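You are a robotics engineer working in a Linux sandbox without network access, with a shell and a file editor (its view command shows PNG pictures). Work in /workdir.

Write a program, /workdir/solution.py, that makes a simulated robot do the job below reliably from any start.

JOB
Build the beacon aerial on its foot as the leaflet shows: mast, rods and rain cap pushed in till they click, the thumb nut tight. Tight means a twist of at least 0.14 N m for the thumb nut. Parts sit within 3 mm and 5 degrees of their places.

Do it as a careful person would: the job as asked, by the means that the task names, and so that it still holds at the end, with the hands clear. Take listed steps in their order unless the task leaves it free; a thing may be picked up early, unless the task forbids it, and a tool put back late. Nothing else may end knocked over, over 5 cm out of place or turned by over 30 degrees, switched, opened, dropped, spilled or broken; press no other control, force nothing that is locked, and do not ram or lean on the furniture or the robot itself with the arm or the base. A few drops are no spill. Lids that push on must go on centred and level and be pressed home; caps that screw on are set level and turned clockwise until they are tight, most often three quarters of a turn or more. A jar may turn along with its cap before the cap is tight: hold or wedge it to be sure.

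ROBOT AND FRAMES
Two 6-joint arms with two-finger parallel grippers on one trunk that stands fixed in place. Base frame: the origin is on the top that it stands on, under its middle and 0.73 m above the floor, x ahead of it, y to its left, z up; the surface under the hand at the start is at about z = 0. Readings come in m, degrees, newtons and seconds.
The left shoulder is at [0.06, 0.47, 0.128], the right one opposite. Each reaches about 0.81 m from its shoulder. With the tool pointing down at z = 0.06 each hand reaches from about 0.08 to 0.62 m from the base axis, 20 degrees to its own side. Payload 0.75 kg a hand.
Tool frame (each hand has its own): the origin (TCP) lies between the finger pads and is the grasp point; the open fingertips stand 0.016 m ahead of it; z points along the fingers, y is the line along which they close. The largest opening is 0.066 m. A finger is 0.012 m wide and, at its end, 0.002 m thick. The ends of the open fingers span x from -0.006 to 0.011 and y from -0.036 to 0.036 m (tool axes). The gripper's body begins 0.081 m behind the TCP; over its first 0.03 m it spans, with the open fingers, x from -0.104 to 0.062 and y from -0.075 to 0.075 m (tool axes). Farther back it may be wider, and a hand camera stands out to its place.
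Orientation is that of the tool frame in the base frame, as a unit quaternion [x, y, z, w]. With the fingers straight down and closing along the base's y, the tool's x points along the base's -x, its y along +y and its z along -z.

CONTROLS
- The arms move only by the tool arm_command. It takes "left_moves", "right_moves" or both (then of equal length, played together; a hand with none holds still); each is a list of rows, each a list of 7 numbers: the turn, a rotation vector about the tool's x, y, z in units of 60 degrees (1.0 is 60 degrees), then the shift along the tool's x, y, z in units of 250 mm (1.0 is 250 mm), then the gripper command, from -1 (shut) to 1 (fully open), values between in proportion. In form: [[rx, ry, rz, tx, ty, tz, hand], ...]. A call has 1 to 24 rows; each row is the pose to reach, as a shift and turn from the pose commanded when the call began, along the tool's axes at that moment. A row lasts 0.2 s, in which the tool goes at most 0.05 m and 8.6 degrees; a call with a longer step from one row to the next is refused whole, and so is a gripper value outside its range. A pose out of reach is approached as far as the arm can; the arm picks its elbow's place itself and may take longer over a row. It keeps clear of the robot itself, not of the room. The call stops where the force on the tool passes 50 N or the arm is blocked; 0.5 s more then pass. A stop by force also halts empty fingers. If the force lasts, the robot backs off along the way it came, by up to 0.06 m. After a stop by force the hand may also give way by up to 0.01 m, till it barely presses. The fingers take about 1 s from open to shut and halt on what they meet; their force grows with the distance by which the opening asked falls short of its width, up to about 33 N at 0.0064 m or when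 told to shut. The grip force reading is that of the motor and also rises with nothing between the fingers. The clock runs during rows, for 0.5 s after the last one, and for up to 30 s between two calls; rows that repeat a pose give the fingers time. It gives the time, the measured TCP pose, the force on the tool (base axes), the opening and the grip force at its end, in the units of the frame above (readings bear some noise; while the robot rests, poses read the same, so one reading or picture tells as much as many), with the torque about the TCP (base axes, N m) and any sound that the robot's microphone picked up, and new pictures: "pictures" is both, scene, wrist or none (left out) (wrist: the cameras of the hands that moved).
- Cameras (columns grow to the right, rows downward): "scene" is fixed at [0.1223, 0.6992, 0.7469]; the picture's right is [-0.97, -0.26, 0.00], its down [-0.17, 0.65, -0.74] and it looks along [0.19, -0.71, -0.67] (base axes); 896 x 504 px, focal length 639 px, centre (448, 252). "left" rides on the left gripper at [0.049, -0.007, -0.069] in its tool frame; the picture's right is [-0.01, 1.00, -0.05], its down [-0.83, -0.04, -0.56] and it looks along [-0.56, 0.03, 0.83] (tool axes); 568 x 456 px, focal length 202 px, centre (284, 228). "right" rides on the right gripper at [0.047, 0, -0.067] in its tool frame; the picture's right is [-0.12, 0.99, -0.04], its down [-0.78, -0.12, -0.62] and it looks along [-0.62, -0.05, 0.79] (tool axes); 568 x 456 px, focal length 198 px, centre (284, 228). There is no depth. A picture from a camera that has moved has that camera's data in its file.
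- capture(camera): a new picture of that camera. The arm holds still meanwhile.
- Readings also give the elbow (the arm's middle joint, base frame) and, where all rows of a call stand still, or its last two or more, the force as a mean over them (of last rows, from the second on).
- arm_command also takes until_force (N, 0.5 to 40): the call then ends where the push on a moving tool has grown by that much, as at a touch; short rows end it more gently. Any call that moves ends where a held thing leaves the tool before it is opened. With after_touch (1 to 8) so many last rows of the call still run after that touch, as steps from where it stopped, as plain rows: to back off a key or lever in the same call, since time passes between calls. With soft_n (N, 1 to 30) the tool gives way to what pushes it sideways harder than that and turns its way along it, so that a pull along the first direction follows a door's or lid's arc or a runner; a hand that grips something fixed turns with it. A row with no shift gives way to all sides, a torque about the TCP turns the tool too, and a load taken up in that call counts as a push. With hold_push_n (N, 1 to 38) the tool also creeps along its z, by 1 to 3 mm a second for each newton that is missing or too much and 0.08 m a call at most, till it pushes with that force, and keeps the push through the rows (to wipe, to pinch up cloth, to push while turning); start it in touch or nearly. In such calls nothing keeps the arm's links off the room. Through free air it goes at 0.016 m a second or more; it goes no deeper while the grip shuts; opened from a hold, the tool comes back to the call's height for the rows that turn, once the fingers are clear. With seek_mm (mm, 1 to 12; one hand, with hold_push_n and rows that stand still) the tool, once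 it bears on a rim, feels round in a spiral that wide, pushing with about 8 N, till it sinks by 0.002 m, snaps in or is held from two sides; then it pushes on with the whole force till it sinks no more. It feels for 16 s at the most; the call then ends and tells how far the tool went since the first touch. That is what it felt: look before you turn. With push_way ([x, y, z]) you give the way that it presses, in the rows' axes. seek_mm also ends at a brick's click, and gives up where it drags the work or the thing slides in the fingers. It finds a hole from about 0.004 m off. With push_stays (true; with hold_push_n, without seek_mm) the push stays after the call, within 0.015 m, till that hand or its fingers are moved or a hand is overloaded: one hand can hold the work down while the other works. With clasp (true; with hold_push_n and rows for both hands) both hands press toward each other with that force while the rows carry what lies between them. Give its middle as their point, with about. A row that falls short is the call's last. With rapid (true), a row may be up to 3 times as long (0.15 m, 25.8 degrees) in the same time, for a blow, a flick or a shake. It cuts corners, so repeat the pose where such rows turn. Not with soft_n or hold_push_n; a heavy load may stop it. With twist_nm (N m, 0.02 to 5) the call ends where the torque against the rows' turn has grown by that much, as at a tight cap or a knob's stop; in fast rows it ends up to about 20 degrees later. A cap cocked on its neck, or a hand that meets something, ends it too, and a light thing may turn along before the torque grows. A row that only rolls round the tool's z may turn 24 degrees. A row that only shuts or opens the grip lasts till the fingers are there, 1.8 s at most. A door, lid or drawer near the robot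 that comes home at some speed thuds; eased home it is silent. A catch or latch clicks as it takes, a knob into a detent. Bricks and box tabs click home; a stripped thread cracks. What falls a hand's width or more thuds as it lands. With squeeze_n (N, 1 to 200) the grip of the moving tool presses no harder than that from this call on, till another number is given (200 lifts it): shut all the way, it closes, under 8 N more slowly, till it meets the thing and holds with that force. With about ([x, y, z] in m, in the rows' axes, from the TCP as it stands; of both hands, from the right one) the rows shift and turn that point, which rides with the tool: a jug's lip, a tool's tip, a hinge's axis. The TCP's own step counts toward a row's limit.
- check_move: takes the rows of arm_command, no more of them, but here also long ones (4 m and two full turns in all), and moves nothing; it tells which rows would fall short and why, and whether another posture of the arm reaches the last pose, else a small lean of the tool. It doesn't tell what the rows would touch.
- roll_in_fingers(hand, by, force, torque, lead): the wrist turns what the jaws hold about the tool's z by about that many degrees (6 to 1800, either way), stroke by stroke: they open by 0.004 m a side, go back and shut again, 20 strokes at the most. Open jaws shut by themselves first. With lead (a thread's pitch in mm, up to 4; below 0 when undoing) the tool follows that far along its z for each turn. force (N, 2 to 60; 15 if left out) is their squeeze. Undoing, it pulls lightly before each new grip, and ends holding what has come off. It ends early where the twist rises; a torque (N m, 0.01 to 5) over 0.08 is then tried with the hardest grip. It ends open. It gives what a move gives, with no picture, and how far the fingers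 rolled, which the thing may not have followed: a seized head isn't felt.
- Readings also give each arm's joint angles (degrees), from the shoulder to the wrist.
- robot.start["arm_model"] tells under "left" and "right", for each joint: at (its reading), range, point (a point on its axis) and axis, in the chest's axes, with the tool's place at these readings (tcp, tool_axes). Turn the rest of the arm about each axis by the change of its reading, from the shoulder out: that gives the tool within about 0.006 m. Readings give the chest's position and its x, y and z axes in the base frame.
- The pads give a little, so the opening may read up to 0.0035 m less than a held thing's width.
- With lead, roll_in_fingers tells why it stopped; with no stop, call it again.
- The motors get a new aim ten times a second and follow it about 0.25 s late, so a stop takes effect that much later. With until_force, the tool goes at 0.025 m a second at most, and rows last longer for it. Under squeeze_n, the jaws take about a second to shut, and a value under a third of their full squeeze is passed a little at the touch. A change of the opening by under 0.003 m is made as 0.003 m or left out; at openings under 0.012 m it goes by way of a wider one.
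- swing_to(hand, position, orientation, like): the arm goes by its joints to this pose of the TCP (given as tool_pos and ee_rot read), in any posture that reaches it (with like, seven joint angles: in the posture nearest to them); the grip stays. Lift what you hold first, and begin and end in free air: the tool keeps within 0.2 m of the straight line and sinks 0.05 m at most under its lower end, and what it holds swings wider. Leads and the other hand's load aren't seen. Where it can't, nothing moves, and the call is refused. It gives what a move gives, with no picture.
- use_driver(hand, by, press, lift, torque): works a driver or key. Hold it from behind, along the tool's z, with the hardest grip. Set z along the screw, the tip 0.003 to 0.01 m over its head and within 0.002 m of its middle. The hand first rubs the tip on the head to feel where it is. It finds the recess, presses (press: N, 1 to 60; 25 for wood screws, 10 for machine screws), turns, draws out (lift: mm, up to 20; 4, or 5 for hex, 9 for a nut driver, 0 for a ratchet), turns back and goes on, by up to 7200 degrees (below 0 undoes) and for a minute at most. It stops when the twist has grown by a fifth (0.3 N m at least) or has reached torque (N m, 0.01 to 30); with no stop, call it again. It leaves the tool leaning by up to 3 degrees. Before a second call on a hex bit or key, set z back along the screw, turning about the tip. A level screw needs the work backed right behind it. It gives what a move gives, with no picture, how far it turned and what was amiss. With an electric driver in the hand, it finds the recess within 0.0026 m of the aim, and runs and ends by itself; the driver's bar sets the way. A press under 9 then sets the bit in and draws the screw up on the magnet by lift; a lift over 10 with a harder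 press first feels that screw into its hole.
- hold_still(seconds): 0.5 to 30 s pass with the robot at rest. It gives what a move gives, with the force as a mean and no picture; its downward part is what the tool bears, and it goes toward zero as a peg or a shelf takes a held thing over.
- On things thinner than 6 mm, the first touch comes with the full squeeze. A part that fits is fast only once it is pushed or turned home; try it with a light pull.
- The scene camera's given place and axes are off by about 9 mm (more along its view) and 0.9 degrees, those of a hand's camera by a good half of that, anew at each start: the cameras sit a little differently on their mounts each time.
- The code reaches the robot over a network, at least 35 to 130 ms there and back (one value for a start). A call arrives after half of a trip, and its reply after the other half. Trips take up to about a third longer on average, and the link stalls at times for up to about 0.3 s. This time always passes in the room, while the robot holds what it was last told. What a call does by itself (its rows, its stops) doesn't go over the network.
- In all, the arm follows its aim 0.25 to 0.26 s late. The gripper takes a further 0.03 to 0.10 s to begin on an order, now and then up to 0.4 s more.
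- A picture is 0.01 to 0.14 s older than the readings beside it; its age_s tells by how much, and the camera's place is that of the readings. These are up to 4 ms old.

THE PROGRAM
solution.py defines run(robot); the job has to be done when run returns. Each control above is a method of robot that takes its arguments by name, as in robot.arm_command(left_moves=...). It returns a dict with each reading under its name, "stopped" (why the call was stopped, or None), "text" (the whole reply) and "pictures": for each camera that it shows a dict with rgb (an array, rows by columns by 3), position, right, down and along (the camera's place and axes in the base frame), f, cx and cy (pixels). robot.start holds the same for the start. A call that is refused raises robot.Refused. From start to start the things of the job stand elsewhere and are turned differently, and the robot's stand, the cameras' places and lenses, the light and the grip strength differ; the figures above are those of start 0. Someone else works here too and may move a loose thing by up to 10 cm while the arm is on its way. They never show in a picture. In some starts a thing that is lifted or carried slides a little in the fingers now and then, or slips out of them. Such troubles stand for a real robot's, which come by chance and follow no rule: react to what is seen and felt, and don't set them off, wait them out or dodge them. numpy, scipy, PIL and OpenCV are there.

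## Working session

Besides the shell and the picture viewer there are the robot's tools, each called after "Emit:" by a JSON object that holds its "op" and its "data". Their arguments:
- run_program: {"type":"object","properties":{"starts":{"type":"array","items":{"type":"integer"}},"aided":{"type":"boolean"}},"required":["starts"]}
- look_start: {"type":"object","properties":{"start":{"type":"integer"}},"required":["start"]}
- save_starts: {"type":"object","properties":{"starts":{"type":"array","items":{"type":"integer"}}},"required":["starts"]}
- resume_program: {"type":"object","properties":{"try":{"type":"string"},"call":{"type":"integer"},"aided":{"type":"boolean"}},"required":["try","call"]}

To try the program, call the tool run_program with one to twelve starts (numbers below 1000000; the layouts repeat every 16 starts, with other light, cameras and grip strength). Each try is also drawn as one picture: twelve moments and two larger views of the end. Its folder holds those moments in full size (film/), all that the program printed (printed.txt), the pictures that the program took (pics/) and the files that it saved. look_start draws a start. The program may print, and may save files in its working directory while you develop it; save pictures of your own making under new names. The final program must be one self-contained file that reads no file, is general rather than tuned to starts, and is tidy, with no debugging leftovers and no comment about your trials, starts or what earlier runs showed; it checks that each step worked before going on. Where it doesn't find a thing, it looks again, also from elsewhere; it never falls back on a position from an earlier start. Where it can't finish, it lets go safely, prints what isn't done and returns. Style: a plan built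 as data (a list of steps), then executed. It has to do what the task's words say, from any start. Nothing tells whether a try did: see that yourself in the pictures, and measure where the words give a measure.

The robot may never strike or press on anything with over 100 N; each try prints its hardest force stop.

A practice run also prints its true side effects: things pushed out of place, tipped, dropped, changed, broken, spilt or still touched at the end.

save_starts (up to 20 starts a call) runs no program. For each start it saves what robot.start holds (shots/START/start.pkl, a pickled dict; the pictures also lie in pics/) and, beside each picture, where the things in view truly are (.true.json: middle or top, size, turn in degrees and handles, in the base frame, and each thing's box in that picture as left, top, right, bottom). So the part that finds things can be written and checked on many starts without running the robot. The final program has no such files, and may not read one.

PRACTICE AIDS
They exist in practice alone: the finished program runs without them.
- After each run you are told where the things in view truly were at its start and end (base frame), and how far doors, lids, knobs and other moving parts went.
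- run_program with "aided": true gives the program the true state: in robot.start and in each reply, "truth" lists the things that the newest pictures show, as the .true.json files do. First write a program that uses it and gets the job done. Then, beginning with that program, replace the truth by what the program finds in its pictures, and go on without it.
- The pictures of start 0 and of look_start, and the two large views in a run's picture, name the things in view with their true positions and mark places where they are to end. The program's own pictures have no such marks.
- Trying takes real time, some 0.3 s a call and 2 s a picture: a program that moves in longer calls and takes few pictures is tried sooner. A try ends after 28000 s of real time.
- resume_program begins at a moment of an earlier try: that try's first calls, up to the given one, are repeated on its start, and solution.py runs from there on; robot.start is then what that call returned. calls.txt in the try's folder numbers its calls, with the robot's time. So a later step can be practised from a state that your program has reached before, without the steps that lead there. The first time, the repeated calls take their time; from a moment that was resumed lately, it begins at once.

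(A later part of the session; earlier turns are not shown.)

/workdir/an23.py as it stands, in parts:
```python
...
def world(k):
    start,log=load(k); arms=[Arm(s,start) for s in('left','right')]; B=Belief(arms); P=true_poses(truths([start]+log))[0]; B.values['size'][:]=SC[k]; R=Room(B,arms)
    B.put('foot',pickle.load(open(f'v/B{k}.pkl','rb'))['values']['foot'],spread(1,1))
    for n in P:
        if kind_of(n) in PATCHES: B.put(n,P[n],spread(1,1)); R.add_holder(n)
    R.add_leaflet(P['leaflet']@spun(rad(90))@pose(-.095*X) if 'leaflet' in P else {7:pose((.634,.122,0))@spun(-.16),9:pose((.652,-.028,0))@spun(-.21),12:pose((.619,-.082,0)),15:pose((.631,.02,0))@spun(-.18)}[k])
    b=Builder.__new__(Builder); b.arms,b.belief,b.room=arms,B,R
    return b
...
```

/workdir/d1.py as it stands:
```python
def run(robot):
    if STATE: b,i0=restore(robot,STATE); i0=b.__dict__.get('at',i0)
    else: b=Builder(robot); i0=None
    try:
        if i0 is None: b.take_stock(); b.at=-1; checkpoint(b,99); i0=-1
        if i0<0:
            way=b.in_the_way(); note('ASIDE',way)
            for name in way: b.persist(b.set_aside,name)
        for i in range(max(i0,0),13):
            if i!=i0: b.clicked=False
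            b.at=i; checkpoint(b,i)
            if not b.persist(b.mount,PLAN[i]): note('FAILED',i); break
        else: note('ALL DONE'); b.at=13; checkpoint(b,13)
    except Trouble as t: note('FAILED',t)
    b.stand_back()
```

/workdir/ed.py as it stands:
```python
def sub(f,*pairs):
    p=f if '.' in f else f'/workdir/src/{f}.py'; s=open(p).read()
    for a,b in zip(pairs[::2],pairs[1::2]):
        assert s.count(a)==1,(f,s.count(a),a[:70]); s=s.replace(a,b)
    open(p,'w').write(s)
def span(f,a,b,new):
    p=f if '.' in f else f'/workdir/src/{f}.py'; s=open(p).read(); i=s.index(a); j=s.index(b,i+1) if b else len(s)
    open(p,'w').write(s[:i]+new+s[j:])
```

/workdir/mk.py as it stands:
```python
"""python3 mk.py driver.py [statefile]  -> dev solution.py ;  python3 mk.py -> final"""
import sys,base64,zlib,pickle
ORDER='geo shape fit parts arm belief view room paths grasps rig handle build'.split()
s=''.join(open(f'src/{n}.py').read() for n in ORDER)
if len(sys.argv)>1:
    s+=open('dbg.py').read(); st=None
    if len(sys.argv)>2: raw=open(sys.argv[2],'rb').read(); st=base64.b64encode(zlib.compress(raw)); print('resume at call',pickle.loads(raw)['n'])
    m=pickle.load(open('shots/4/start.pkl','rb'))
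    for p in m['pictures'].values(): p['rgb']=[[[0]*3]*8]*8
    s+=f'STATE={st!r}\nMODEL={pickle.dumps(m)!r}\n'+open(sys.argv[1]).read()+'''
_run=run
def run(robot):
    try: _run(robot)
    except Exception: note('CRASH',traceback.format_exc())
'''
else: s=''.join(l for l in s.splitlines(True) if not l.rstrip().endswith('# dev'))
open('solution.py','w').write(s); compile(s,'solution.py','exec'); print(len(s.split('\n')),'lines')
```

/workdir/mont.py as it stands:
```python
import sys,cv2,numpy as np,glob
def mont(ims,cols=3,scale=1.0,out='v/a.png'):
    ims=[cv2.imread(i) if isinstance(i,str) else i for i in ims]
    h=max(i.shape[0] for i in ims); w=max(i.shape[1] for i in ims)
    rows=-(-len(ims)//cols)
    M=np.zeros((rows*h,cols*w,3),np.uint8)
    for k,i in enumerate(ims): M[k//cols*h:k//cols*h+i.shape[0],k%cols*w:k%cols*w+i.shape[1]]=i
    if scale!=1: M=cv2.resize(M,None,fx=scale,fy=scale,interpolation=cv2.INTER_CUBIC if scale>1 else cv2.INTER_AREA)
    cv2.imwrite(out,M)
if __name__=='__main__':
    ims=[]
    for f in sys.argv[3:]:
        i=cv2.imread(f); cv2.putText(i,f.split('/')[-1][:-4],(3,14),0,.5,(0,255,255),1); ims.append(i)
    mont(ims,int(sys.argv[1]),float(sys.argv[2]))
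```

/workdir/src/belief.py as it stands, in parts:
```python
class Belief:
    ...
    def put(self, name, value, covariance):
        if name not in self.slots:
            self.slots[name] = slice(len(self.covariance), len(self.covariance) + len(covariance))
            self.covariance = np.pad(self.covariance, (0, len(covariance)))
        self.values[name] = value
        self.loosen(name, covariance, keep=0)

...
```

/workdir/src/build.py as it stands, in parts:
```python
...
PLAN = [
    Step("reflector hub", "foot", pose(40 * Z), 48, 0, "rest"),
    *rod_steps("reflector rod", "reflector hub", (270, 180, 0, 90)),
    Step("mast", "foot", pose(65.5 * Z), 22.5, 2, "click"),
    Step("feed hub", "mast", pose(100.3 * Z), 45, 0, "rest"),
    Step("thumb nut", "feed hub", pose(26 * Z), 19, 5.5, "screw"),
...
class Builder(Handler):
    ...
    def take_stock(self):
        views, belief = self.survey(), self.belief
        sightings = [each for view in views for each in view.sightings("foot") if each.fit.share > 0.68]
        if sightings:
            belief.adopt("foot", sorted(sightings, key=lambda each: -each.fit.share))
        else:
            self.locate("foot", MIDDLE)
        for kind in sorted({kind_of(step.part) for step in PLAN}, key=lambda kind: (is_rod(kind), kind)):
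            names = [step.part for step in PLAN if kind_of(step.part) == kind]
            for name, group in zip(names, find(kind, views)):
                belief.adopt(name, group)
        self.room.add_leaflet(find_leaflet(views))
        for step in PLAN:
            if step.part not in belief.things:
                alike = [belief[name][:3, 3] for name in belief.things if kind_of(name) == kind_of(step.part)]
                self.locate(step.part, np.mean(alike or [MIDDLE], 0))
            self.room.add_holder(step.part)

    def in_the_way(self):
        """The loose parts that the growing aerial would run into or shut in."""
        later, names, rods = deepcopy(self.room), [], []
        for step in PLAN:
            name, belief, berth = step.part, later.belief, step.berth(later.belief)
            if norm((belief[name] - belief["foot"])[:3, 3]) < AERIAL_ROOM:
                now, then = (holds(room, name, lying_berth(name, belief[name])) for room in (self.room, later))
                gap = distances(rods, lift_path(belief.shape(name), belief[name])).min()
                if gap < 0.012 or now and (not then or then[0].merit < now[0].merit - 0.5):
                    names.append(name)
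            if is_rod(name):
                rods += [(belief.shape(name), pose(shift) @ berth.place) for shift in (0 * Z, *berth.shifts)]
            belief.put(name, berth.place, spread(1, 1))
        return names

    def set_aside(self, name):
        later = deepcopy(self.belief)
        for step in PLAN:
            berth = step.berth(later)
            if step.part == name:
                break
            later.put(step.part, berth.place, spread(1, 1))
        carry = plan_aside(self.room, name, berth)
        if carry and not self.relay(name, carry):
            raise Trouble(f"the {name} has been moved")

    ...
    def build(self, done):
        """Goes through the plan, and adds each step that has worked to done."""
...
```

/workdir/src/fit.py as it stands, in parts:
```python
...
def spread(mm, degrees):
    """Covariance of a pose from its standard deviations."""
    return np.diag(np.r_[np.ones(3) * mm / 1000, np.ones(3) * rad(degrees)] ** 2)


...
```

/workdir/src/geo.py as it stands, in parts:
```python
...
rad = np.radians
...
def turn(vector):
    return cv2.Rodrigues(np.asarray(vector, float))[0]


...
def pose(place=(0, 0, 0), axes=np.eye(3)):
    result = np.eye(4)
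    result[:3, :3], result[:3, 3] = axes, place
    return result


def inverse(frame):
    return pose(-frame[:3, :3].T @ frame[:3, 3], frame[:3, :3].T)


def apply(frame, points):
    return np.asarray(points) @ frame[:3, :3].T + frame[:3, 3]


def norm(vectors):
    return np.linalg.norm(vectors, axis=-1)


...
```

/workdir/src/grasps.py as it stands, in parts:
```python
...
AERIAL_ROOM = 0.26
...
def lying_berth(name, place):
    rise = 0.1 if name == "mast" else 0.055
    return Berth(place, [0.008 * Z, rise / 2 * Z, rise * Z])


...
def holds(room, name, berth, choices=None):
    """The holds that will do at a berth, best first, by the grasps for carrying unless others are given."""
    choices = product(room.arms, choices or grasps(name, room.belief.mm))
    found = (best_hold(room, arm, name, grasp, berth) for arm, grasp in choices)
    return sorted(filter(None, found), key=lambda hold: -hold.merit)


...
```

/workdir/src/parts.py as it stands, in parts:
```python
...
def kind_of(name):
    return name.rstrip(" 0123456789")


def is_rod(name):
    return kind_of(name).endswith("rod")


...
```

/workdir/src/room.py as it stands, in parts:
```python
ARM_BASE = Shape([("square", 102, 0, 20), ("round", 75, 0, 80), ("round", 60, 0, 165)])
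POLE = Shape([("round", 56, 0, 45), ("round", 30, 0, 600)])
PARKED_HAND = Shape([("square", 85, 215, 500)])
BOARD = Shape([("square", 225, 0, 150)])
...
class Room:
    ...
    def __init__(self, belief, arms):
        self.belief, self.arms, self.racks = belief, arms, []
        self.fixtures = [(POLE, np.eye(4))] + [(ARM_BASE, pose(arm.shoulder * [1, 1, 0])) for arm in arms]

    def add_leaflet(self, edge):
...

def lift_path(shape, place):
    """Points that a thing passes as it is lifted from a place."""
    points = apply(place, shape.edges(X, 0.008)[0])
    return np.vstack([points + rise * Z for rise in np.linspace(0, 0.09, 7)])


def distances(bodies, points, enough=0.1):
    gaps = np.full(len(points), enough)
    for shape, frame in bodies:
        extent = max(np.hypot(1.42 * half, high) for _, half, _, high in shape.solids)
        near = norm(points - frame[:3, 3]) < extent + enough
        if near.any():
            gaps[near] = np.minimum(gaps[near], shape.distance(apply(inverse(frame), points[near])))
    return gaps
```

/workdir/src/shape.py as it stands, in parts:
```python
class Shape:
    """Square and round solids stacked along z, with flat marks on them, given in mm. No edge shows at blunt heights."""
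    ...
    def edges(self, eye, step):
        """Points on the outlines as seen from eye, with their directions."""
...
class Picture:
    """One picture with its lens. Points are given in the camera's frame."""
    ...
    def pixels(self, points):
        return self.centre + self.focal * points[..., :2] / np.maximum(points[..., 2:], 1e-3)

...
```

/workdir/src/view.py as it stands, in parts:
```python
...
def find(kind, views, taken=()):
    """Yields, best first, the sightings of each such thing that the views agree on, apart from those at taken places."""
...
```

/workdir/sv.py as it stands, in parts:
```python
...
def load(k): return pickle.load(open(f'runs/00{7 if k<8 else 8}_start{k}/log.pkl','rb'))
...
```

```bash
cd /workdir && (python3 an23.py 0 1 2 3 4 5 6 7 > v/p1.txt 2>&1 & python3 an23.py 8 9 10 11 12 13 14 15 > v/p2.txt 2>&1; wait); cat v/p1.txt v/p2.txt | cut -c1-520
```

```text
0 ['reflector rod 4', 'feed hub', 'thumb nut', 'rain cap'] aside reflector rod 4 [0.28 0.32] 1.6 aside feed hub [0.07 0.2 ] 0.9 aside thumb nut [0.28 0.38] 1.2 aside rain cap [ 0.1  -0.15] 0.7 | L30/r0 0.4| L2/r0 1.5| L15/r0 0.5| L15/r0 0.3| L15/r15 0.9| R30/r0 0.1| L30/r0 0.2| L0/r0 1.0 S L0/r0 -256 16|>| L15/r0 1.6| R15/r45 1.6| R15/r15 0.6| R15/r0 0.6| R30/r0 0.5 26s
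1 ['mast', 'rain cap'] aside mast [0.15 0.13] 0.8 aside rain cap [ 0.07 -0.22] 1.0 | R30/r0 0.5|>| R15/r0 1.5| L15/r30 1.2| L15/r15 0.6| L15/r15 0.7| R30/r0 0.1| R30/r0 0.3| R5/r0 1.5 S R0/r0 -24 264| R2/r15 1.7| R15/r15 0.7| R15/r0 0.5| R15/r0 0.7| R30/r0 0.4 15s
2 ['feed hub'] aside feed hub [0.48 0.4 ] 0.8 | L30/r0 0.7|>| R15/r30 3.1| L15/r15 0.6| L15/r0 0.6| L15/r15 0.6| R30/r0 0.1| L30/r0 0.2|>| R5/r0 2.0 S R5/r0 -144 128|>| L15/r15 1.7| R15/r15 0.9| R15/r0 0.5| R15/r0 0.5| L42/r0 0.8 19s
3 ['rain cap'] aside rain cap [0.1 0.2] 0.9 | L30/r0 0.5|>| R15/r15 1.8| L15/r0 0.6| L15/r0 0.6| L15/r15 0.6| R30/r0 0.3| R30/r0 0.7| L5/r0 1.5 S L5/r0 -136 136|>| L15/r0 1.7| R15/r30 1.3| R15/r15 0.7| R15/r0 0.9| L30/r0 0.5 18s
4 ['feed hub'] aside feed hub [ 0.48 -0.12] 1.3 | R30/r0 0.3| L15/r0 0.6| L15/r0 0.5| L15/r0 0.5| L15/r15 0.6| L30/r0 0.1| R42/r0 0.6| L0/r0 1.2 S L0/r0 -256 32| L15/r0 1.0|>| Lf15/r0 2.6 ROUTE-9| R15/r15 0.9| R15/r15 0.6| R42/r0 0.7 20s
5 ['mast', 'thumb nut', 'rain cap'] aside mast [ 0.12 -0.12] 0.7 aside thumb nut [0.12 0.13] 2.5 aside rain cap [0.1  0.05] 0.9 | L30/r0 0.5|>| R15/r15 1.9| L15/r15 0.7| L15/r0 0.5| L15/r15 0.8| L30/r0 0.1| R30/r0 0.4| L10/r0 2.6 S L10/r0 -88 72|>| L15/r15 1.6| R15/r45 1.6| R15/r30 0.9| R15/r0 1.0| L30/r0 0.4 17s
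6 ['rain cap'] aside rain cap [0.07 0.15] 0.8 | R30/r0 0.5|>| R15/r0 1.5| L15/r15 0.8| L15/r0 0.5| L15/r0 0.6| R30/r0 0.3| R30/r0 0.3| R0/r0 1.1 S R0/r0 -256 16|>| L15/r15 1.8| R15/r15 0.8| R15/r0 0.5| R15/r0 1.8| L30/r0 0.4 ROUTE-15 26s
7 ['feed hub', 'thumb nut', 'rain cap'] aside feed hub [ 0.48 -0.37] 0.9 aside thumb nut [0.1 0.1] 4.0 aside rain cap [ 0.12 -0.15] 0.7 | L30/r0 0.3|>| R15/r0 1.5| L15/r15 1.0| L15/r0 0.6| L15/r0 0.7| R30/r0 0.2| R30/r0 0.2| R15/r0 3.2 ROUTE-5 S R15/r0 -64 80|>| L15/r15 1.8| R15/r30 1.1| R15/r15 0.7| R15/r15 1.2| L30/r0 0.4 17s
8 ['mast'] aside mast [0.12 0.2 ] 1.1 | R30/r0 0.9|>| R15/r0 1.4|>| R15/r0 1.5| L15/r15 0.7| L15/r0 0.5| L30/r0 0.3| R30/r0 0.6| R0/r0 0.7 S R0/r0 -256 32| R15/r15 1.0| R15/r0 0.7| R15/r0 0.6| R15/r0 0.6| R30/r0 0.7 ROUTE-6 23s
9 ['thumb nut', 'rain cap'] aside thumb nut [0.12 0.  ] 0.9 aside rain cap [0.12 0.13] 0.8 | R30/r0 0.3|>| R15/r15 1.6|>| R15/r15 1.8| L15/r30 1.1| L15/r0 0.9| R30/r0 0.2| R30/r0 0.4| R0/r0 0.8 S R0/r0 -32 256| R2/r45 3.1| R15/r0 0.7| R15/r0 0.6| R15/r30 1.2| R30/r0 0.4 21s
10 ['reflector rod 4', 'mast', 'dipole rod 1', 'dipole rod 2', 'rain cap'] aside reflector rod 4 [0.18 0.15] 1.8 aside mast [0.07 0.2 ] 1.5 aside dipole rod 1 [ 0.06 -0.25] 1.3 aside dipole rod 2 [ 0.19 -0.45] 1.5 aside rain cap [0.12 0.1 ] 0.9 | R30/r0 0.2|>| R15/r0 1.6|>| R15/r15 1.7| R15/r0 0.6| R15/r0 0.9| L42/r0 0.6| L42/r0 0.7| R0/r0 0.9 S R0/r0 -264 32| R2/r0 1.5| R15/r0 0.7| R15/r0 0.5| R15/r15 0.8| R30/r0 0.5 40s
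11 ['thumb nut'] aside thumb nut [ 0.07 -0.12] 0.8 | R30/r0 0.4|>| R15/r0 1.5| L15/r30 1.6| L15/r15 0.7| L15/r0 0.6| R30/r0 0.2| L30/r0 0.7| R0/r0 0.7 S R0/r0 -256 32|>| L15/r30 1.9| R15/r15 0.7| R15/r0 0.6| R15/r15 0.9| R30/r0 0.5 19s
12 ['mast', 'feed hub'] aside mast [ 0.48 -0.45] 0.8 aside feed hub [0.15 0.18] 0.9 | L30/r0 0.4|>| R15/r0 1.4| L15/r15 0.7| L15/r0 0.5| L15/r15 0.6| R30/r0 0.2| R30/r0 0.3 ROUTE-8| R15/r0 3.6 S R15/r0 -64 64|>| L15/r15 1.8| R15/r30 1.0| R15/r15 0.6| R15/r15 0.9| R30/r0 0.5 16s
13 [] | L30/r0 0.3| L-10/r0 2.2| L15/r15 0.7| L15/r0 0.5| L15/r15 0.6| R30/r0 0.2| L30/r0 0.2| R10/r0 2.3 S R10/r0 -104 88|>| L15/r15 1.9 ROUTE-18| R15/r30 1.1| R15/r0 0.6| R15/r0 0.9| R30/r0 0.4 13s
14 [] | L30/r0 0.2|>| R15/r0 1.5| L15/r30 1.2| L15/r0 0.5| L15/r0 0.8| R30/r0 0.2| R30/r0 0.3|>| R0/r0 1.4 S R0/r0 -24 264|>| L15/r0 1.6 ROUTE-19| R15/r15 0.7| R15/r0 0.5| R15/r15 0.7| L30/r0 0.8 ROUTE-12 30s
15 ['feed hub', 'dipole rod 1'] aside feed hub [0.48 0.35] 1.0 aside dipole rod 1 [0.07 0.05] 1.5 | L30/r0 0.3|>| R15/r15 1.8| L15/r30 1.3| L15/r15 0.7| L15/r0 0.5| R30/r0 0.2| L30/r0 0.3|>| R0/r0 1.5 S R0/r0 -264 8| L15/r15 0.9| R15/r15 0.8| R15/r0 0.6| R15/r30 1.3| R30/r0 0.5 32s
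```

```bash
cd /workdir && cat an32.py; python3 - <<'E'
from ed import *
span('src/build.py','    def in_the_way','    def set_aside','''    def in_the_way(self):
        """The loose parts that the growing aerial would run into or shut in."""
        later, names, rods, passing = deepcopy(self.room), [], [], []
        for step in PLAN:
            name, belief, berth = step.part, later.belief, step.berth(later.belief)
            shape, place = belief.shape(name), belief[name]
            if norm((place - belief["foot"])[:3, 3]) < AERIAL_ROOM:
                now, then = (holds(room, name, lying_berth(name, place)) for room in (self.room, later))
                run_into = distances(passing, lift_path(shape, place, 0)).min() < 0.012
                shut_in = distances(rods, lift_path(shape, place)).min() < 0.01
                if run_into or shut_in or now and (not then or then[0].merit < now[0].merit - 0.5):
                    names.append(name)
            if is_rod(name):
                rods.append((shape, berth.place))
                passing += [(shape, pose(shift) @ berth.place) for shift in berth.shifts]
            belief.put(name, berth.place, spread(1, 1))
        return names

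''')
span('src/room.py','def lift_path','def distances','''def lift_path(shape, place, height=0.09):
    """Points that a thing passes as it is lifted from a place."""
    points = apply(place, shape.edges(X, 0.008)[0])
    return np.vstack([points + rise * Z for rise in np.linspace(0, height, 7)])


''')
sub('src/build.py','''            for name, group in zip(names, find(kind, views)):
''','''            groups = islice(find(kind, views), len(names))
            for name, group in zip(names, sorted(groups, key=lambda group: norm((group[0].place - belief["foot"])[:3, 3]))):
''')
sub('an23.py','''    for n in P:
''','''    for kd in('reflector rod','dipole rod'):
        ns=sorted(n for n in P if kind_of(n)==kd); P.update(zip(ns,sorted([P[n] for n in ns],key=lambda p:norm((p-B['foot'])[:3,3]))))
    for n in P:
''')
E
(python3 an23.py 0 1 2 3 4 5 6 7 > v/p1.txt 2>&1 & python3 an23.py 8 9 10 11 12 13 14 15 > v/p2.txt 2>&1; wait); cat v/p1.txt v/p2.txt | sed 's/| [LR]f\?-\?[0-9]*\/r[0-9]* 0\.[0-9]/./g' | cut -c1-420
```

```text
__name__='x'; exec(open('an23.py').read())
def worst(R,arm,tool,opening,carrying=False,but=()):
    pts,room=arm.body(tool,opening); lab=['finger']*84+['hand']*len(HAND_POINTS)+['cam']*len(CAMERA_POINTS)+['fore']*12
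    if carrying: l=apply(tool@R.belief[arm.holds],R.belief.shape(arm.holds).edges(X,.006)[0]); pts=np.vstack([pts,l]); room=np.pad(room,(0,len(l))); lab+=['load']*len(l)
    names=['pole','baseL','baseR','block','leaflet']+[n for n in R.belief.things if n!=arm.holds and n not in but]
    out=[(round(float((s.distance(apply(inverse(f),pts))-room).min()*1e3)),n,lab[(s.distance(apply(inverse(f),pts))-room).argmin()]) for n,(s,f) in zip(names,R.bodies(but))]
    return min(out)
for k in map(int,sys.argv[1:]):
    b=world(k); B,R=b.belief,b.room; print('==',k)
    def relay(n,c):
        print('aside',n,B[n][:2,3],c.spot[:2,3],desc(n,c.take,B[n]),'%.1f %.1f'%(c.take.merit,c.give.merit),worst(R,c.take.arm,B[n]@c.take.spin@c.take.grasp.tool,c.take.grasp.opening,but=[n])); B.values[n]=c.spot; return True
    b.relay=relay
    for n in b.in_the_way(): b.set_aside(n)
    for st in PLAN:
        n=st.part; be=st.berth(B); t0=time.time(); o=plan_carry(R,n,be,True); t0=time.time()-t0
        if t0>5: print(n,'time %.0f'%t0)
        if o is None: print(n,'FAIL',[len(x) for x in both_ends(R,n,be)],B[n][:3,3])
        else:
            if o.spot is not None: B.values[n]=o.spot; o=plan_carry(R,n,be,False)
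            h,g=o.take,o.give; a=pose(lying_berth(n,B[n]).shifts[-1])@B[n]@h.spin@h.grasp.tool; h.arm.holds=n; B.values[n]=inverse(h.grasp.tool); h.arm.width=h.grasp.width
            rt,sp=route(R,h.arm,a,pose(be.shifts[-1])@be.place@g.spin@g.grasp.tool)
            if sp<0:
                W=[worst(R,h.arm,t,h.arm.width,True) for t in rt]; i=W.index(min(W)); E=[h.arm.ease(h.arm.solve(t)) for t in rt]; j=np.argmin(E)
                print(n,'spare %.0f'%(sp*1e3),W[i],i,len(rt),'ends',W[0],W[-1],'ease %.0f'%E[j],j,np.degrees(h.arm.solve(rt[j])).round(),'zmax %.2f'%max(t[2,3] for t in rt))
            h.arm.holds=None
        B.values[n]=be.place
0 ['feed hub', 'thumb nut', 'rain cap'] aside feed hub [0.18 0.28] 0.9 aside thumb nut [0.1  0.23] 1.2 aside rain cap [ 0.1  -0.15] 0.7 .| L2/r0 1.4.....| L0/r0 1.0 S L0/r0 -256 16|>| L15/r0 1.6| R15/r45 1.6... 27s
1 ['mast', 'rain cap'] aside mast [0.15 0.13] 0.8 aside rain cap [ 0.07 -0.22] 1.0 .|>| R15/r0 1.5| L15/r30 1.2....| R5/r0 1.5 S R0/r0 -24 264| R2/r15 1.7.... 15s
2 ['feed hub'] aside feed hub [0.48 0.4 ] 0.8 .|>| R15/r30 3.1.....|>| R5/r0 2.0 S R5/r0 -144 128|>| L15/r15 1.7.... 20s
3 ['rain cap'] aside rain cap [0.1 0.2] 0.9 .|>| R15/r15 1.8.....| L5/r0 1.5 S L5/r0 -136 136|>| L15/r0 1.7| R15/r30 1.3... 18s
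4 [] ......|>| L30/r0 1.1| L0/r0 1.2 S L0/r0 -256 32| L15/r0 1.0|>| Lf15/r0 2.6 ROUTE-9... 22s
5 ['mast', 'thumb nut', 'rain cap'] aside mast [ 0.12 -0.12] 0.7 aside thumb nut [0.12 0.13] 2.5 aside rain cap [0.1  0.05] 0.9 .|>| R15/r15 1.5..| L15/r15 2.0..| L10/r0 2.6 S L10/r0 -88 72|>| L15/r15 1.6| R15/r45 1.6.| R15/r0 1.0. 20s
6 ['rain cap'] aside rain cap [0.07 0.15] 0.8 .......| R0/r0 1.1 S R0/r0 -256 16|>| L15/r15 1.8..| R15/r0 1.8. ROUTE-15 22s
7 ['feed hub', 'thumb nut', 'rain cap'] aside feed hub [ 0.48 -0.37] 0.9 aside thumb nut [0.1 0.1] 4.0 aside rain cap [ 0.12 -0.15] 0.7 .|>| R15/r0 1.5| L15/r15 1.0....| R15/r0 3.2 ROUTE-5 S R15/r0 -64 80|>| L15/r15 1.8| R15/r30 1.1.| R15/r15 1.2. 17s
8 ['mast'] aside mast [0.12 0.2 ] 1.1 ........ S R0/r0 -256 32| R15/r15 1.0.... ROUTE-6 14s
9 ['thumb nut', 'rain cap'] aside thumb nut [0.12 0.  ] 0.9 aside rain cap [0.12 0.13] 0.8 .| R2/r0 1.3|>| R15/r15 1.8| L15/r30 1.1.... S R0/r0 -32 256| R2/r45 3.1..| R15/r30 1.2. 19s
10 ['mast', 'dipole rod 1', 'dipole rod 2', 'rain cap'] aside mast [0.18 0.13] 0.7 aside dipole rod 1 [ 0.06 -0.25] 1.3 aside dipole rod 2 [ 0.19 -0.45] 1.5 aside rain cap [ 0.48 -0.35] 0.9 ...| R15/r0 1.0.... S R0/r0 -264 32| R2/r0 1.5.... 35s
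11 ['thumb nut'] aside thumb nut [ 0.07 -0.12] 0.8 .|>| R15/r0 1.4| L15/r30 1.6..... S R0/r0 -256 32|>| L15/r30 1.9.... 21s
12 ['mast'] aside mast [ 0.48 -0.45] 0.8 .|>| R15/r0 1.4.....| R15/r0 3.6 S R15/r0 -64 64|>| L15/r15 1.8| R15/r30 1.0... 17s
13 [] .| L-10/r0 2.2.....| R10/r0 2.3 S R10/r0 -104 88|>| L15/r15 1.9 ROUTE-18| R15/r30 1.1... 14s
14 [] .|>| R15/r0 1.5| L15/r30 1.2....|>| R0/r0 1.4 S R0/r0 -24 264|>| L15/r0 1.6 ROUTE-19.... ROUTE-12 30s
15 ['dipole rod 1'] aside dipole rod 1 [0.07 0.05] 1.5 .|>| R15/r15 1.8| L15/r30 1.3...| L30/r0 1.0|>| R0/r0 1.5 S R0/r0 -264 8...| R15/r30 1.3. 32s
```

```bash
cd /workdir && (python3 an32.py 6 13 > v/p1.txt 2>&1 & python3 an32.py 14 4 > v/p2.txt 2>&1; wait); cat v/p1.txt v/p2.txt | cut -c1-320
```

```text
== 6
aside rain cap [0.23 0.04] [0.07 0.15] L30/r0 -0.1 -0.1 (18, 'foot', 'finger')
dipole rod 4 time 6
rain cap spare -15 (13, 'pole', 'hand') 6 28 ends (50, 'pole', 'hand') (18, 'mast', 'load') ease 30 4 [-106.  -10.  100.   30.   91.  -91.] zmax 0.26
== 13
dipole rod 1 spare -18 (6, 'pole', 'hand') 5 31 ends (14, 'pole', 'hand') (21, 'feed hub', 'load') ease -6 5 [-83.  38.  28.  12. 127.  43.] zmax 0.26
== 14
dipole rod 1 time 10
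dipole rod 1 spare -19 (9, 'pole', 'hand') 5 14 ends (31, 'pole', 'hand') (21, 'feed hub', 'load') ease -3 5 [ -83.   38.   28.  -10.  101. -146.] zmax 0.26
rain cap spare -12 (8, 'dipole rod 1', 'hand') 0 13 ends (8, 'dipole rod 1', 'hand') (19, 'mast', 'load') ease -0 5 [-44.  40.  28. -27.  97.  57.] zmax 0.26
== 4
dipole rod 2 time 9
dipole rod 2 spare -9 (19, 'thumb nut', 'load') 12 18 ends (25, 'pole', 'fore') (21, 'feed hub', 'load') ease -0 4 [-86.  42.  28.  -1.  94.   4.] zmax 0.25
```

```bash
cd /workdir && rm -f v/a.png; python3 mont.py 2 0.8 runs/024_start0/film/09_928s.png start0/pics/000_scene.png
```

```text
(no output)
```

View /workdir/v/a.png

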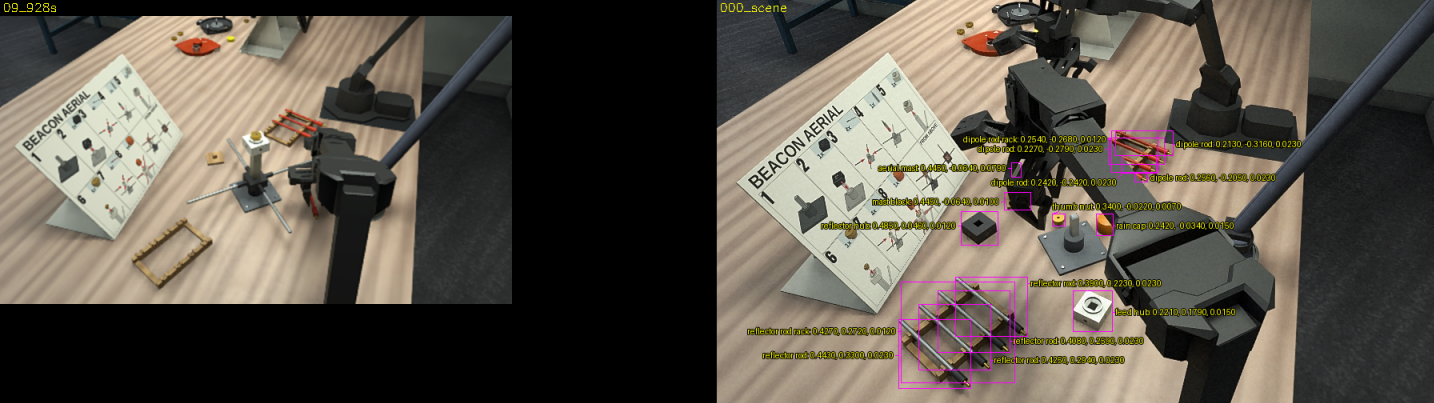

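```bash
cd /workdir && cat sv.py | head -30; cat > an40.py <<'E'
exec(open('sv.py').read())
start,log=load(0)
ims=[]
def draw(p):
    P=Picture(p); im=np.ascontiguousarray(np.asarray(p['rgb'],np.uint8)[:,:,::-1])
    for line_,c in ((np.linspace((0,0,0),(0,0,.5),26),(0,0,255)),(np.linspace((.03,0,0),(-.167,0,.5),26),(0,255,0))):
        q=apply(inverse(P.stated),line_); q=q[q[:,2]>.02]
        for u in P.pixels(q): cv2.circle(im,tuple(np.clip(u,-1e4,1e4).astype(int).tolist()),2,c,-1)
    return cv2.resize(im,(568,int(568*im.shape[0]/im.shape[1])))
for i in (2,3,7,8): ims.append(draw(log[i]['pictures'][log[i]['side']]))
cv2.imwrite('v/a.png',np.vstack([np.hstack(ims[:2]),np.hstack(ims[2:])]))
E
rm -f v/a.png; python3 an40.py
```

```text
exec(open('dev.py').read())
from lay import FOOT
SC=[.985,.995,.983,.935,.964,.985,.958,.935,.958,.946,.973,.952,.997,.954,.964,.935]
def load(k): return pickle.load(open(f'runs/00{7 if k<8 else 8}_start{k}/log.pkl','rb'))
def truths(replies):
    out=[]
    for r in replies:
        for t in r['truth']:
            if not any(o['name']==t['name'] and norm(np.subtract(o['centre'],t['centre']))<.01 for o in out): out.append(t)
    return out
def true_poses(L):
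    z0=np.median([t['foot_top_z'][0] for t in L if 'hub' in t['name'] or 'rack' in t['name'] or 'cap' in t['name'] or 'nut' in t['name']]); P={}; n={}
    for t in L:
        name={'aerial mast':'mast','mast block':'block'}.get(t['name'],t['name']); c=np.array(t['centre'])-Z*z0
        if name.endswith('rod'):
            n[name]=n.get(name,0)+1; a=rad(t['yaw']+90); el=rad(90-t['tilt']); R=turn(Z*a)@turn(Y*(np.pi/2-abs(el))); P[f'{name} {n[name]}']=pose(c-R[:,2]*t['size'][2]/2,R)
        else: P[name]=pose((*c[:2],t['foot_top_z'][0]-z0 if name=='mast' else 0),turn(Z*rad(t['yaw'])))
    return P,z0
def survey(k):
    start,log=load(k); arms={s:Arm(s,start) for s in('left','right')}; B=Belief(arms.values()); V=[]
    for s,arm in arms.items():
        arm.mount=inverse(fit(Picture(start['pictures'][s]),Fingers(arm.width),inverse(arm.mount),carried(spread(4,.33),arm.mount)).frame); V.append(View(B,arm,start['pictures'][s]))
    for r in log:
        arm=arms[r['side']]; arm.take(r); V.append(View(B,arm,r['pictures'][arm.side]))
    return B,V,true_poses(truths([start]+log))[0]
def items(pat,name,held=None,minshare=.6):
    out=[]
    for f in sorted(glob.glob(pat)):
        r=pickle.load(open(f,'rb'))
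        for n,ft in r['fits'].items():
```

View /workdir/v/a.png

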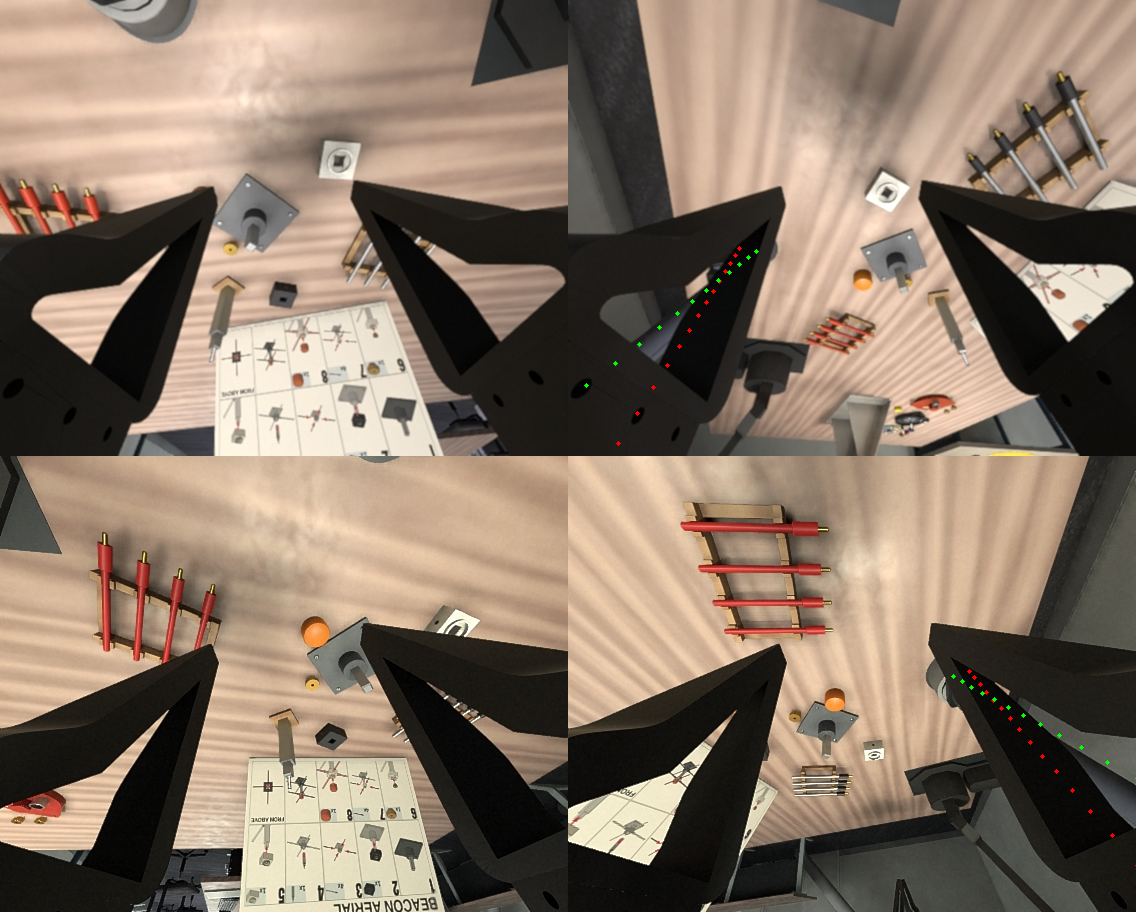

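```bash
cd /workdir && python3 - <<'E'
from ed import *
sub('room','''POLE = Shape([("round", 56, 0, 45), ("round", 30, 0, 600)])
''','''POLE_BASE = Shape([("round", 56, 0, 65)])
POLE = Shape([("round", 30, 0, 600)])
''','''        self.fixtures = [(POLE, np.eye(4))] + [(ARM_BASE, pose(arm.shoulder * [1, 1, 0])) for arm in arms]
''','''        self.fixtures = [(POLE_BASE, np.eye(4)), (POLE, pose(0.06 * Z, turn(-Y * rad(10))))]
        self.fixtures += [(ARM_BASE, pose(arm.shoulder * [1, 1, 0])) for arm in arms]
''')
sub('an32.py',"names=['pole',","names=['polebase','pole',")
E
(python3 an32.py 6 13 > v/p1.txt 2>&1 & python3 an32.py 14 4 > v/p2.txt 2>&1; wait); cat v/p1.txt v/p2.txt | cut -c1-320; python3 mk.py d1.py
```

```text
== 6
aside rain cap [0.23 0.04] [0.1  0.15] L30/r0 -0.1 -0.1 (18, 'foot', 'finger')
dipole rod 1 spare -1 (15, 'feed hub', 'hand') 0 33 ends (15, 'feed hub', 'hand') (21, 'feed hub', 'load') ease -5 5 [-81.  38.  28.  13. 126.  46.] zmax 0.26
dipole rod 4 time 7
== 13
== 14
dipole rod 1 time 9
dipole rod 1 spare -7 (14, 'feed hub', 'hand') 0 15 ends (14, 'feed hub', 'hand') (21, 'feed hub', 'load') ease -0 5 [ -83.   38.   28.  -15.  107. -119.] zmax 0.26
rain cap spare -12 (8, 'dipole rod 1', 'hand') 0 13 ends (8, 'dipole rod 1', 'hand') (19, 'mast', 'load') ease -0 5 [-44.  40.  28. -27.  97.  57.] zmax 0.26
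== 4
dipole rod 2 time 8
1732 lines
```

Emit:
{"op": "run_program", "data": {"starts": [1,3,5,10], "aided": true}}

```text
start 1: the program ran to its end; ended at 1155 s after 765 calls; force stops 0; side effects: none; picture: runs/025_start1/film.png
truly, at the start (base frame, m): reflector hub middle [0.534, -0.024, 0.011], turned -170.0 degrees; feed hub middle [0.349, -0.418, 0.014], turned 119.0 degrees; aerial mast middle [0.441, -0.223, 0.079], turned 154.0 degrees; reflector rod middle [0.452, 0.279, 0.022], turned -99.0 degrees; reflector rod middle [0.446, 0.24, 0.022], turned -99.0 degrees; reflector rod middle [0.439, 0.201, 0.022], turned -99.0 degrees; reflector rod middle [0.433, 0.161, 0.022], turned -99.0 degrees; dipole rod middle [0.202, -0.252, 0.022], turned -74.0 degrees; dipole rod middle [0.213, -0.291, 0.022], turned -74.0 degrees; dipole rod middle [0.224, -0.329, 0.022], turned -74.0 degrees; dipole rod middle [0.234, -0.368, 0.022], turned -74.0 degrees; thumb nut middle [0.471, -0.06, 0.006], turned -3.0 degrees; rain cap middle [0.248, -0.044, 0.014], turned -124.0 degrees; mast block middle [0.441, -0.223, 0.009], turned -115.0 degrees; dipole rod rack middle [0.239, -0.304, 0.011], turned -74.0 degrees; reflector rod rack middle [0.454, 0.218, 0.011], turned -99.0 degrees
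truly, at the end (base frame, m): reflector hub middle [0.314, -0.092, 0.051], turned -52.0 degrees; feed hub middle [0.315, -0.092, 0.18], turned 38.0 degrees; aerial mast middle [0.314, -0.092, 0.137], turned -142.0 degrees; reflector rod middle [0.251, -0.013, 0.051], turned 38.0 degrees; reflector rod middle [0.394, -0.029, 0.051], turned -52.0 degrees; reflector rod middle [0.235, -0.155, 0.051], turned 128.0 degrees; reflector rod middle [0.377, -0.172, 0.051], turned -142.0 degrees; dipole rod middle [0.387, -0.036, 0.177], turned -52.0 degrees; dipole rod middle [0.259, -0.019, 0.177], turned 38.0 degrees; dipole rod middle [0.37, -0.165, 0.177], turned -142.0 degrees; dipole rod middle [0.242, -0.148, 0.177], turned 128.0 degrees; thumb nut middle [0.314, -0.092, 0.198], turned 40.0 degrees; rain cap middle [0.315, -0.092, 0.206], turned -41.0 degrees; dipole rod rack middle [0.239, -0.306, 0.011], turned -74.0 degrees; mast block middle [0.441, -0.223, 0.009], turned -115.0 degrees; reflector rod rack middle [0.454, 0.22, 0.011], turned -99.0 degrees

start 3: the program ran to its end; ended at 1137 s after 735 calls; force stops 0; side effects: none; picture: runs/025_start3/film.png
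truly, at the start (base frame, m): reflector hub middle [0.22, 0.291, 0.005], turned -147.0 degrees; feed hub middle [0.412, -0.011, 0.008], turned -42.0 degrees; aerial mast middle [0.334, -0.141, 0.069], turned 129.0 degrees; reflector rod middle [0.363, 0.378, 0.016], turned -93.0 degrees; reflector rod middle [0.361, 0.34, 0.016], turned -93.0 degrees; reflector rod middle [0.359, 0.303, 0.016], turned -93.0 degrees; reflector rod middle [0.357, 0.266, 0.016], turned -93.0 degrees; dipole rod middle [0.262, -0.261, 0.01], turned -126.0 degrees; dipole rod middle [0.241, -0.292, 0.011], turned -126.0 degrees; dipole rod middle [0.218, -0.322, 0.011], turned -126.0 degrees; dipole rod middle [0.196, -0.352, 0.011], turned -126.0 degrees; thumb nut middle [0.162, 0.139, 0.001], turned -139.0 degrees; rain cap middle [0.278, 0.116, 0.008], turned 150.0 degrees; dipole rod rack middle [0.297, -0.34, 0.005], turned -129.0 degrees; reflector rod rack middle [0.371, 0.321, 0.005], turned -93.0 degrees; mast block middle [0.334, -0.141, 0.003], turned -132.0 degrees
truly, at the end (base frame, m): reflector hub middle [0.297, 0.019, 0.043], turned 43.0 degrees; feed hub middle [0.297, 0.019, 0.164], turned -49.0 degrees; aerial mast middle [0.297, 0.019, 0.123], turned 41.0 degrees; reflector rod middle [0.232, 0.09, 0.043], turned 43.0 degrees; reflector rod middle [0.227, -0.045, 0.043], turned 133.0 degrees; reflector rod middle [0.362, -0.051, 0.043], turned -137.0 degrees; dipole rod middle [0.362, 0.075, 0.161], turned -49.0 degrees; dipole rod middle [0.241, 0.085, 0.161], turned 41.0 degrees; dipole rod middle [0.353, -0.046, 0.161], turned -139.0 degrees; dipole rod middle [0.231, -0.037, 0.161], turned 131.0 degrees; rain cap middle [0.297, 0.019, 0.188], turned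 161.0 degrees; dipole rod rack middle [0.296, -0.341, 0.005], turned -129.0 degrees; reflector rod rack middle [0.371, 0.323, 0.005], turned -92.0 degrees

start 5: the program ran to its end; ended at 182 s after 73 calls; force stops 0; side effects: none; picture: runs/025_start5/film.png
truly, at the start (base frame, m): reflector hub middle [0.432, 0.194, 0.009], turned -63.0 degrees; feed hub middle [0.467, -0.227, 0.012], turned -68.0 degrees; aerial mast middle [0.45, -0.044, 0.076], turned -73.0 degrees; reflector rod middle [0.216, 0.399, 0.02], turned -63.0 degrees; reflector rod middle [0.234, 0.363, 0.02], turned -63.0 degrees; reflector rod middle [0.252, 0.328, 0.02], turned -63.0 degrees; reflector rod middle [0.271, 0.293, 0.02], turned -63.0 degrees; dipole rod middle [0.283, -0.228, 0.02], turned -115.0 degrees; dipole rod middle [0.266, -0.263, 0.02], turned -115.0 degrees; dipole rod middle [0.249, -0.299, 0.02], turned -115.0 degrees; dipole rod middle [0.232, -0.335, 0.02], turned -115.0 degrees; thumb nut middle [0.258, 0.159, 0.004], turned -116.0 degrees; rain cap middle [0.273, -0.039, 0.011], turned 28.0 degrees; mast block middle [0.45, -0.044, 0.007], turned -82.0 degrees; reflector rod rack middle [0.253, 0.351, 0.008], turned -63.0 degrees; dipole rod rack middle [0.277, -0.29, 0.008], turned -115.0 degrees
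truly, at the end (base frame, m): reflector hub middle [0.432, 0.194, 0.009], turned -63.0 degrees; feed hub middle [0.467, -0.227, 0.012], turned -68.0 degrees; aerial mast middle [0.45, -0.044, 0.076], turned -73.0 degrees; reflector rod middle [0.216, 0.399, 0.02], turned -63.0 degrees; reflector rod middle [0.234, 0.363, 0.02], turned -63.0 degrees; reflector rod middle [0.252, 0.328, 0.02], turned -63.0 degrees; reflector rod middle [0.271, 0.293, 0.02], turned -63.0 degrees; dipole rod middle [0.283, -0.228, 0.02], turned -115.0 degrees; dipole rod middle [0.266, -0.263, 0.02], turned -115.0 degrees; dipole rod middle [0.249, -0.299, 0.02], turned -115.0 degrees; dipole rod middle [0.232, -0.335, 0.02], turned -115.0 degrees; thumb nut middle [0.258, 0.159, 0.004], turned -116.0 degrees; rain cap middle [0.273, -0.039, 0.011], turned 28.0 degrees; reflector rod rack middle [0.253, 0.351, 0.008], turned -63.0 degrees; dipole rod rack middle [0.277, -0.29, 0.008], turned -115.0 degrees

start 10: the program ran to its end; ended at 1126 s after 788 calls; force stops 0; side effects: none; picture: runs/025_start10/film.png
truly, at the start (base frame, m): reflector hub middle [0.381, -0.5, 0.005], turned -111.0 degrees; feed hub middle [0.293, 0.189, 0.007], turned 101.0 degrees; aerial mast middle [0.379, -0.237, 0.07], turned 85.0 degrees; reflector rod middle [0.433, 0.09, 0.015], turned -124.0 degrees; reflector rod middle [0.412, 0.058, 0.015], turned -124.0 degrees; reflector rod middle [0.39, 0.025, 0.015], turned -124.0 degrees; reflector rod middle [0.369, -0.007, 0.015], turned -124.0 degrees; dipole rod middle [0.243, -0.224, 0.015], turned -88.0 degrees; dipole rod middle [0.245, -0.263, 0.015], turned -88.0 degrees; dipole rod middle [0.246, -0.301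, 0.015], turned -88.0 degrees; dipole rod middle [0.248, -0.34, 0.015], turned -88.0 degrees; thumb nut middle [0.493, -0.165, 0.0], turned 165.0 degrees; rain cap middle [0.221, -0.154, 0.007], turned 132.0 degrees; reflector rod rack middle [0.41, 0.035, 0.004], turned -124.0 degrees; dipole rod rack middle [0.267, -0.281, 0.004], turned -88.0 degrees; mast block middle [0.379, -0.237, 0.003], turned -102.0 degrees
truly, at the end (base frame, m): reflector hub middle [0.321, -0.125, 0.043], turned 132.0 degrees; feed hub middle [0.321, -0.125, 0.17], turned 42.0 degrees; aerial mast middle [0.321, -0.125, 0.127], turned 42.0 degrees; reflector rod middle [0.255, -0.052, 0.043], turned 42.0 degrees; reflector rod middle [0.395, -0.059, 0.043], turned -48.0 degrees; reflector rod middle [0.247, -0.192, 0.043], turned 132.0 degrees; reflector rod middle [0.388, -0.199, 0.043], turned -138.0 degrees; dipole rod middle [0.101, -0.187, -0.003], turned -31.0 degrees; dipole rod middle [0.323, -0.45, -0.003], turned -90.0 degrees; dipole rod middle [0.246, -0.303, 0.015], turned -87.0 degrees; dipole rod middle [0.248, -0.342, 0.015], turned -87.0 degrees; thumb nut middle [0.493, -0.165, 0.0], turned 165.0 degrees; rain cap middle [0.221, -0.154, 0.007], turned 132.0 degrees; dipole rod rack middle [0.266, -0.283, 0.004], turned -87.0 degrees; mast block middle [0.378, -0.239, 0.003], turned -100.0 degrees
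Trouble: the reflector rod 1 does not go in.
Trouble: the mast is not to be seen.
Trouble: the mast is not to be seen.
Trouble: the mast is not to be seen.
Trouble: the mast is not to be seen.
Trouble: the mast is not to be seen.
Trouble: the mast is not to be seen.
```

```bash
cd /workdir; cat > lg.sh <<'E'
#!/bin/bash
# digest: only what is unusual
for d in "$@"; do echo "== $d"; grep -A30 CRASH $d/log.txt | tail -8; grep "ASIDE\|TRY.*False\|TROUBLE\|FAILED\|DONE\|LOCATED\|PRESS\|STROKE\|TEXT\|route\| NO " $d/log.txt | grep -v "\['heard: snap'\]\|torque grew\|TRY \(reflector hub\|feed hub\|thumb nut\).* gap -\?[0-7]\.[0-9] \|spare -[0-9]$" | sed 's/; the commanded pose is now the measured one//' | cut -c1-150 | head -${N:-40}; done
E
./lg.sh runs/025_*
```

```text
== runs/025_start1
[22 40s] ASIDE ['mast', 'rain cap']
[452 653s] STROKE right -32 264 -0.673387246613374
[642 996s] TRY dipole rod 3 (0, 0) gap 10.4 False
[655 1009s] TRY dipole rod 3 (0, 0) gap 10.9 False
[667 1022s] TRY dipole rod 3 (0, 0) gap 10.8 False
[762 1148s] ALL DONE
== runs/025_start10
[26 69s] LOCATED dipole rod 4 [ 170.4 -343.7   20.2] 0.6263271162123385 was [ 166.3 -266.3   21. ]
[26 69s] ASIDE ['dipole rod 1', 'dipole rod 2']
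[78 174s]   track reflector hub NO 0.45/93 [0.1 1.  0.9] [-1.1  0.   0. ] s 0.972
[86 187s] LOCATED reflector hub [362.8  13.8   5.5] 0.1878089652283199 was [374.8   8.   -0.1]
[93 197s]   track reflector hub NO 0.39/78 [-0.1  0.8  1. ] [-1.  -0.1  0.5] s 0.974
[103 213s] LOCATED reflector hub [383.    3.2  -8.8] 0.2444895199459094 was [365.2  14.4  -0.1]
[109 222s]   track reflector hub NO 0.41/83 [0.4 0.4 1.1] [-1.7  0.1 -0. ] s 0.973
[117 235s] LOCATED reflector hub [365.6  12.5 -10. ] 0.19111182387044445 was [378.1   4.5  -0.1]
[145 277s] LOCATED reflector hub [361.9  12.1   8.9] 0.15809654370222648 was [364.3  13.8  -0.2]
[176 329s] LOCATED reflector hub [ 379.5 -500.3   -3.2] 0.35540540540540533 was [363.4  12.1   0. ]
[261 441s] TRY reflector rod 1 (0, 0) gap 11.5 False
[277 458s] TRY reflector rod 1 (0, 0) gap 11.4 False
[289 471s] TRY reflector rod 1 (0, 0) gap 11.0 False
[303 486s] TRY reflector rod 1 (1.5, 0) gap 9.4 False
[317 501s] TRY reflector rod 1 (-1.5, 0) gap 9.5 False
[333 518s] TRY reflector rod 1 (0, 1.5) gap 9.6 False
[348 534s] TRY reflector rod 1 (0, -1.5) gap 8.9 False
[361 548s] TRY reflector rod 1 (3, 0) gap 8.9 False
[375 564s] TRY reflector rod 1 (-3, 0) gap 12.7 False
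[378 567s] TROUBLE the reflector rod 1 does not go in
[398 595s] LOCATED reflector rod 1 [ 446.2 -350.     7.6] 0.3915586004404207 was [ 444.6 -349.4    4.8]
[402 602s] LOCATED reflector rod 1 [ 446.8 -349.6    6.3] 0.3769230769230768 was [ 446.8 -349.6    5.1]
[429 640s] TRY reflector rod 1 (0, 0) gap 11.7 False
[459 678s]   track reflector rod 2 NO 0.43/65 [-0.3 -0.7  0.7] [-0.3 -0.7  0. ] s 0.972
[466 693s] LOCATED reflector rod 2 [310.7  75.1  18.9] 0.21271186440677958 was [317.3  71.   25.6]
[507 752s] TRY reflector rod 2 (0, 0) gap -7.0 False
[511 757s] PRESS reflector rod 2 right
[582 855s]   track reflector rod 4 NO 0.33/35 [ 0.8 -6.   3.4] [ 2.1  1.1 -0. ] s 0.973
[586 860s] LOCATED reflector rod 4 [342.  124.3  23.2] 0.44842615012106524 was [356.3 138.8  24.6]
[633 920s] TRY reflector rod 4 (0, 0) gap -6.1 False
[637 924s] PRESS reflector rod 4 left
[761 1088s] PRESS feed hub right
[765 1099s]   track mast NO 0.60/6 [ 0.6  1.2 -0.2] [-2.6  0.3  0. ] s 0.974
[765 1099s] TROUBLE the mast is not to be seen
[767 1101s] PRESS feed hub right
[769 1103s]   track mast NO 0.00/0 [0. 0. 0.] [0. 0. 0.] s 0.974
[769 1103s] TROUBLE the mast is not to be seen
[771 1105s] PRESS feed hub right
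[773 1107s]   track mast NO 0.00/0 [0. 0. 0.] [0. 0. 0.] s 0.974
[773 1107s] TROUBLE the mast is not to be seen
== runs/025_start3
[22 38s] ASIDE ['thumb nut']
[399 583s] TRY thumb nut (0, 0) gap 17.3 False
[418 603s] STROKE left -136 136 -1.0481099163705085
[662 1034s] TEXT ["right hand out of reach, approached as far as the arm can: row 1 (row 1: the arm would meet the robot's body; short by 0.006 m and 
[663 1034s] TEXT ["right hand out of reach, approached as far as the arm can: row 1 (row 1: the arm would meet the robot's body; short by 0.005 m and 
[664 1035s] TEXT ["right hand out of reach, approached as far as the arm can: row 1 (row 1: the arm would meet the robot's body; short by 0.004 m and 
[665 1036s] TEXT ["right hand out of reach, approached as far as the arm can: row 1 (row 1: the arm would meet the robot's body; short by 0.004 m and 
[666 1037s] TEXT ["right hand out of reach, approached as far as the arm can: row 1 (row 1: the arm would meet the robot's body; short by 0.005 m and 
[667 1037s] TEXT ["right hand out of reach, approached as far as the arm can: row 1 (row 1: the arm would meet the robot's body; short by 0.004 m and 
[732 1130s] ALL DONE
== runs/025_start5
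[27 77s] LOCATED reflector rod 2 [158.1 329.6  15.8] 0.29102416570770995 was [191.6 255.1  24. ]
[44 115s] LOCATED reflector rod 3 [175.  287.5  18. ] 0.22658008658008655 was [173.9 289.8  24. ]
[70 176s] FAILED the reflector rod 4 is nowhere to be seen
```

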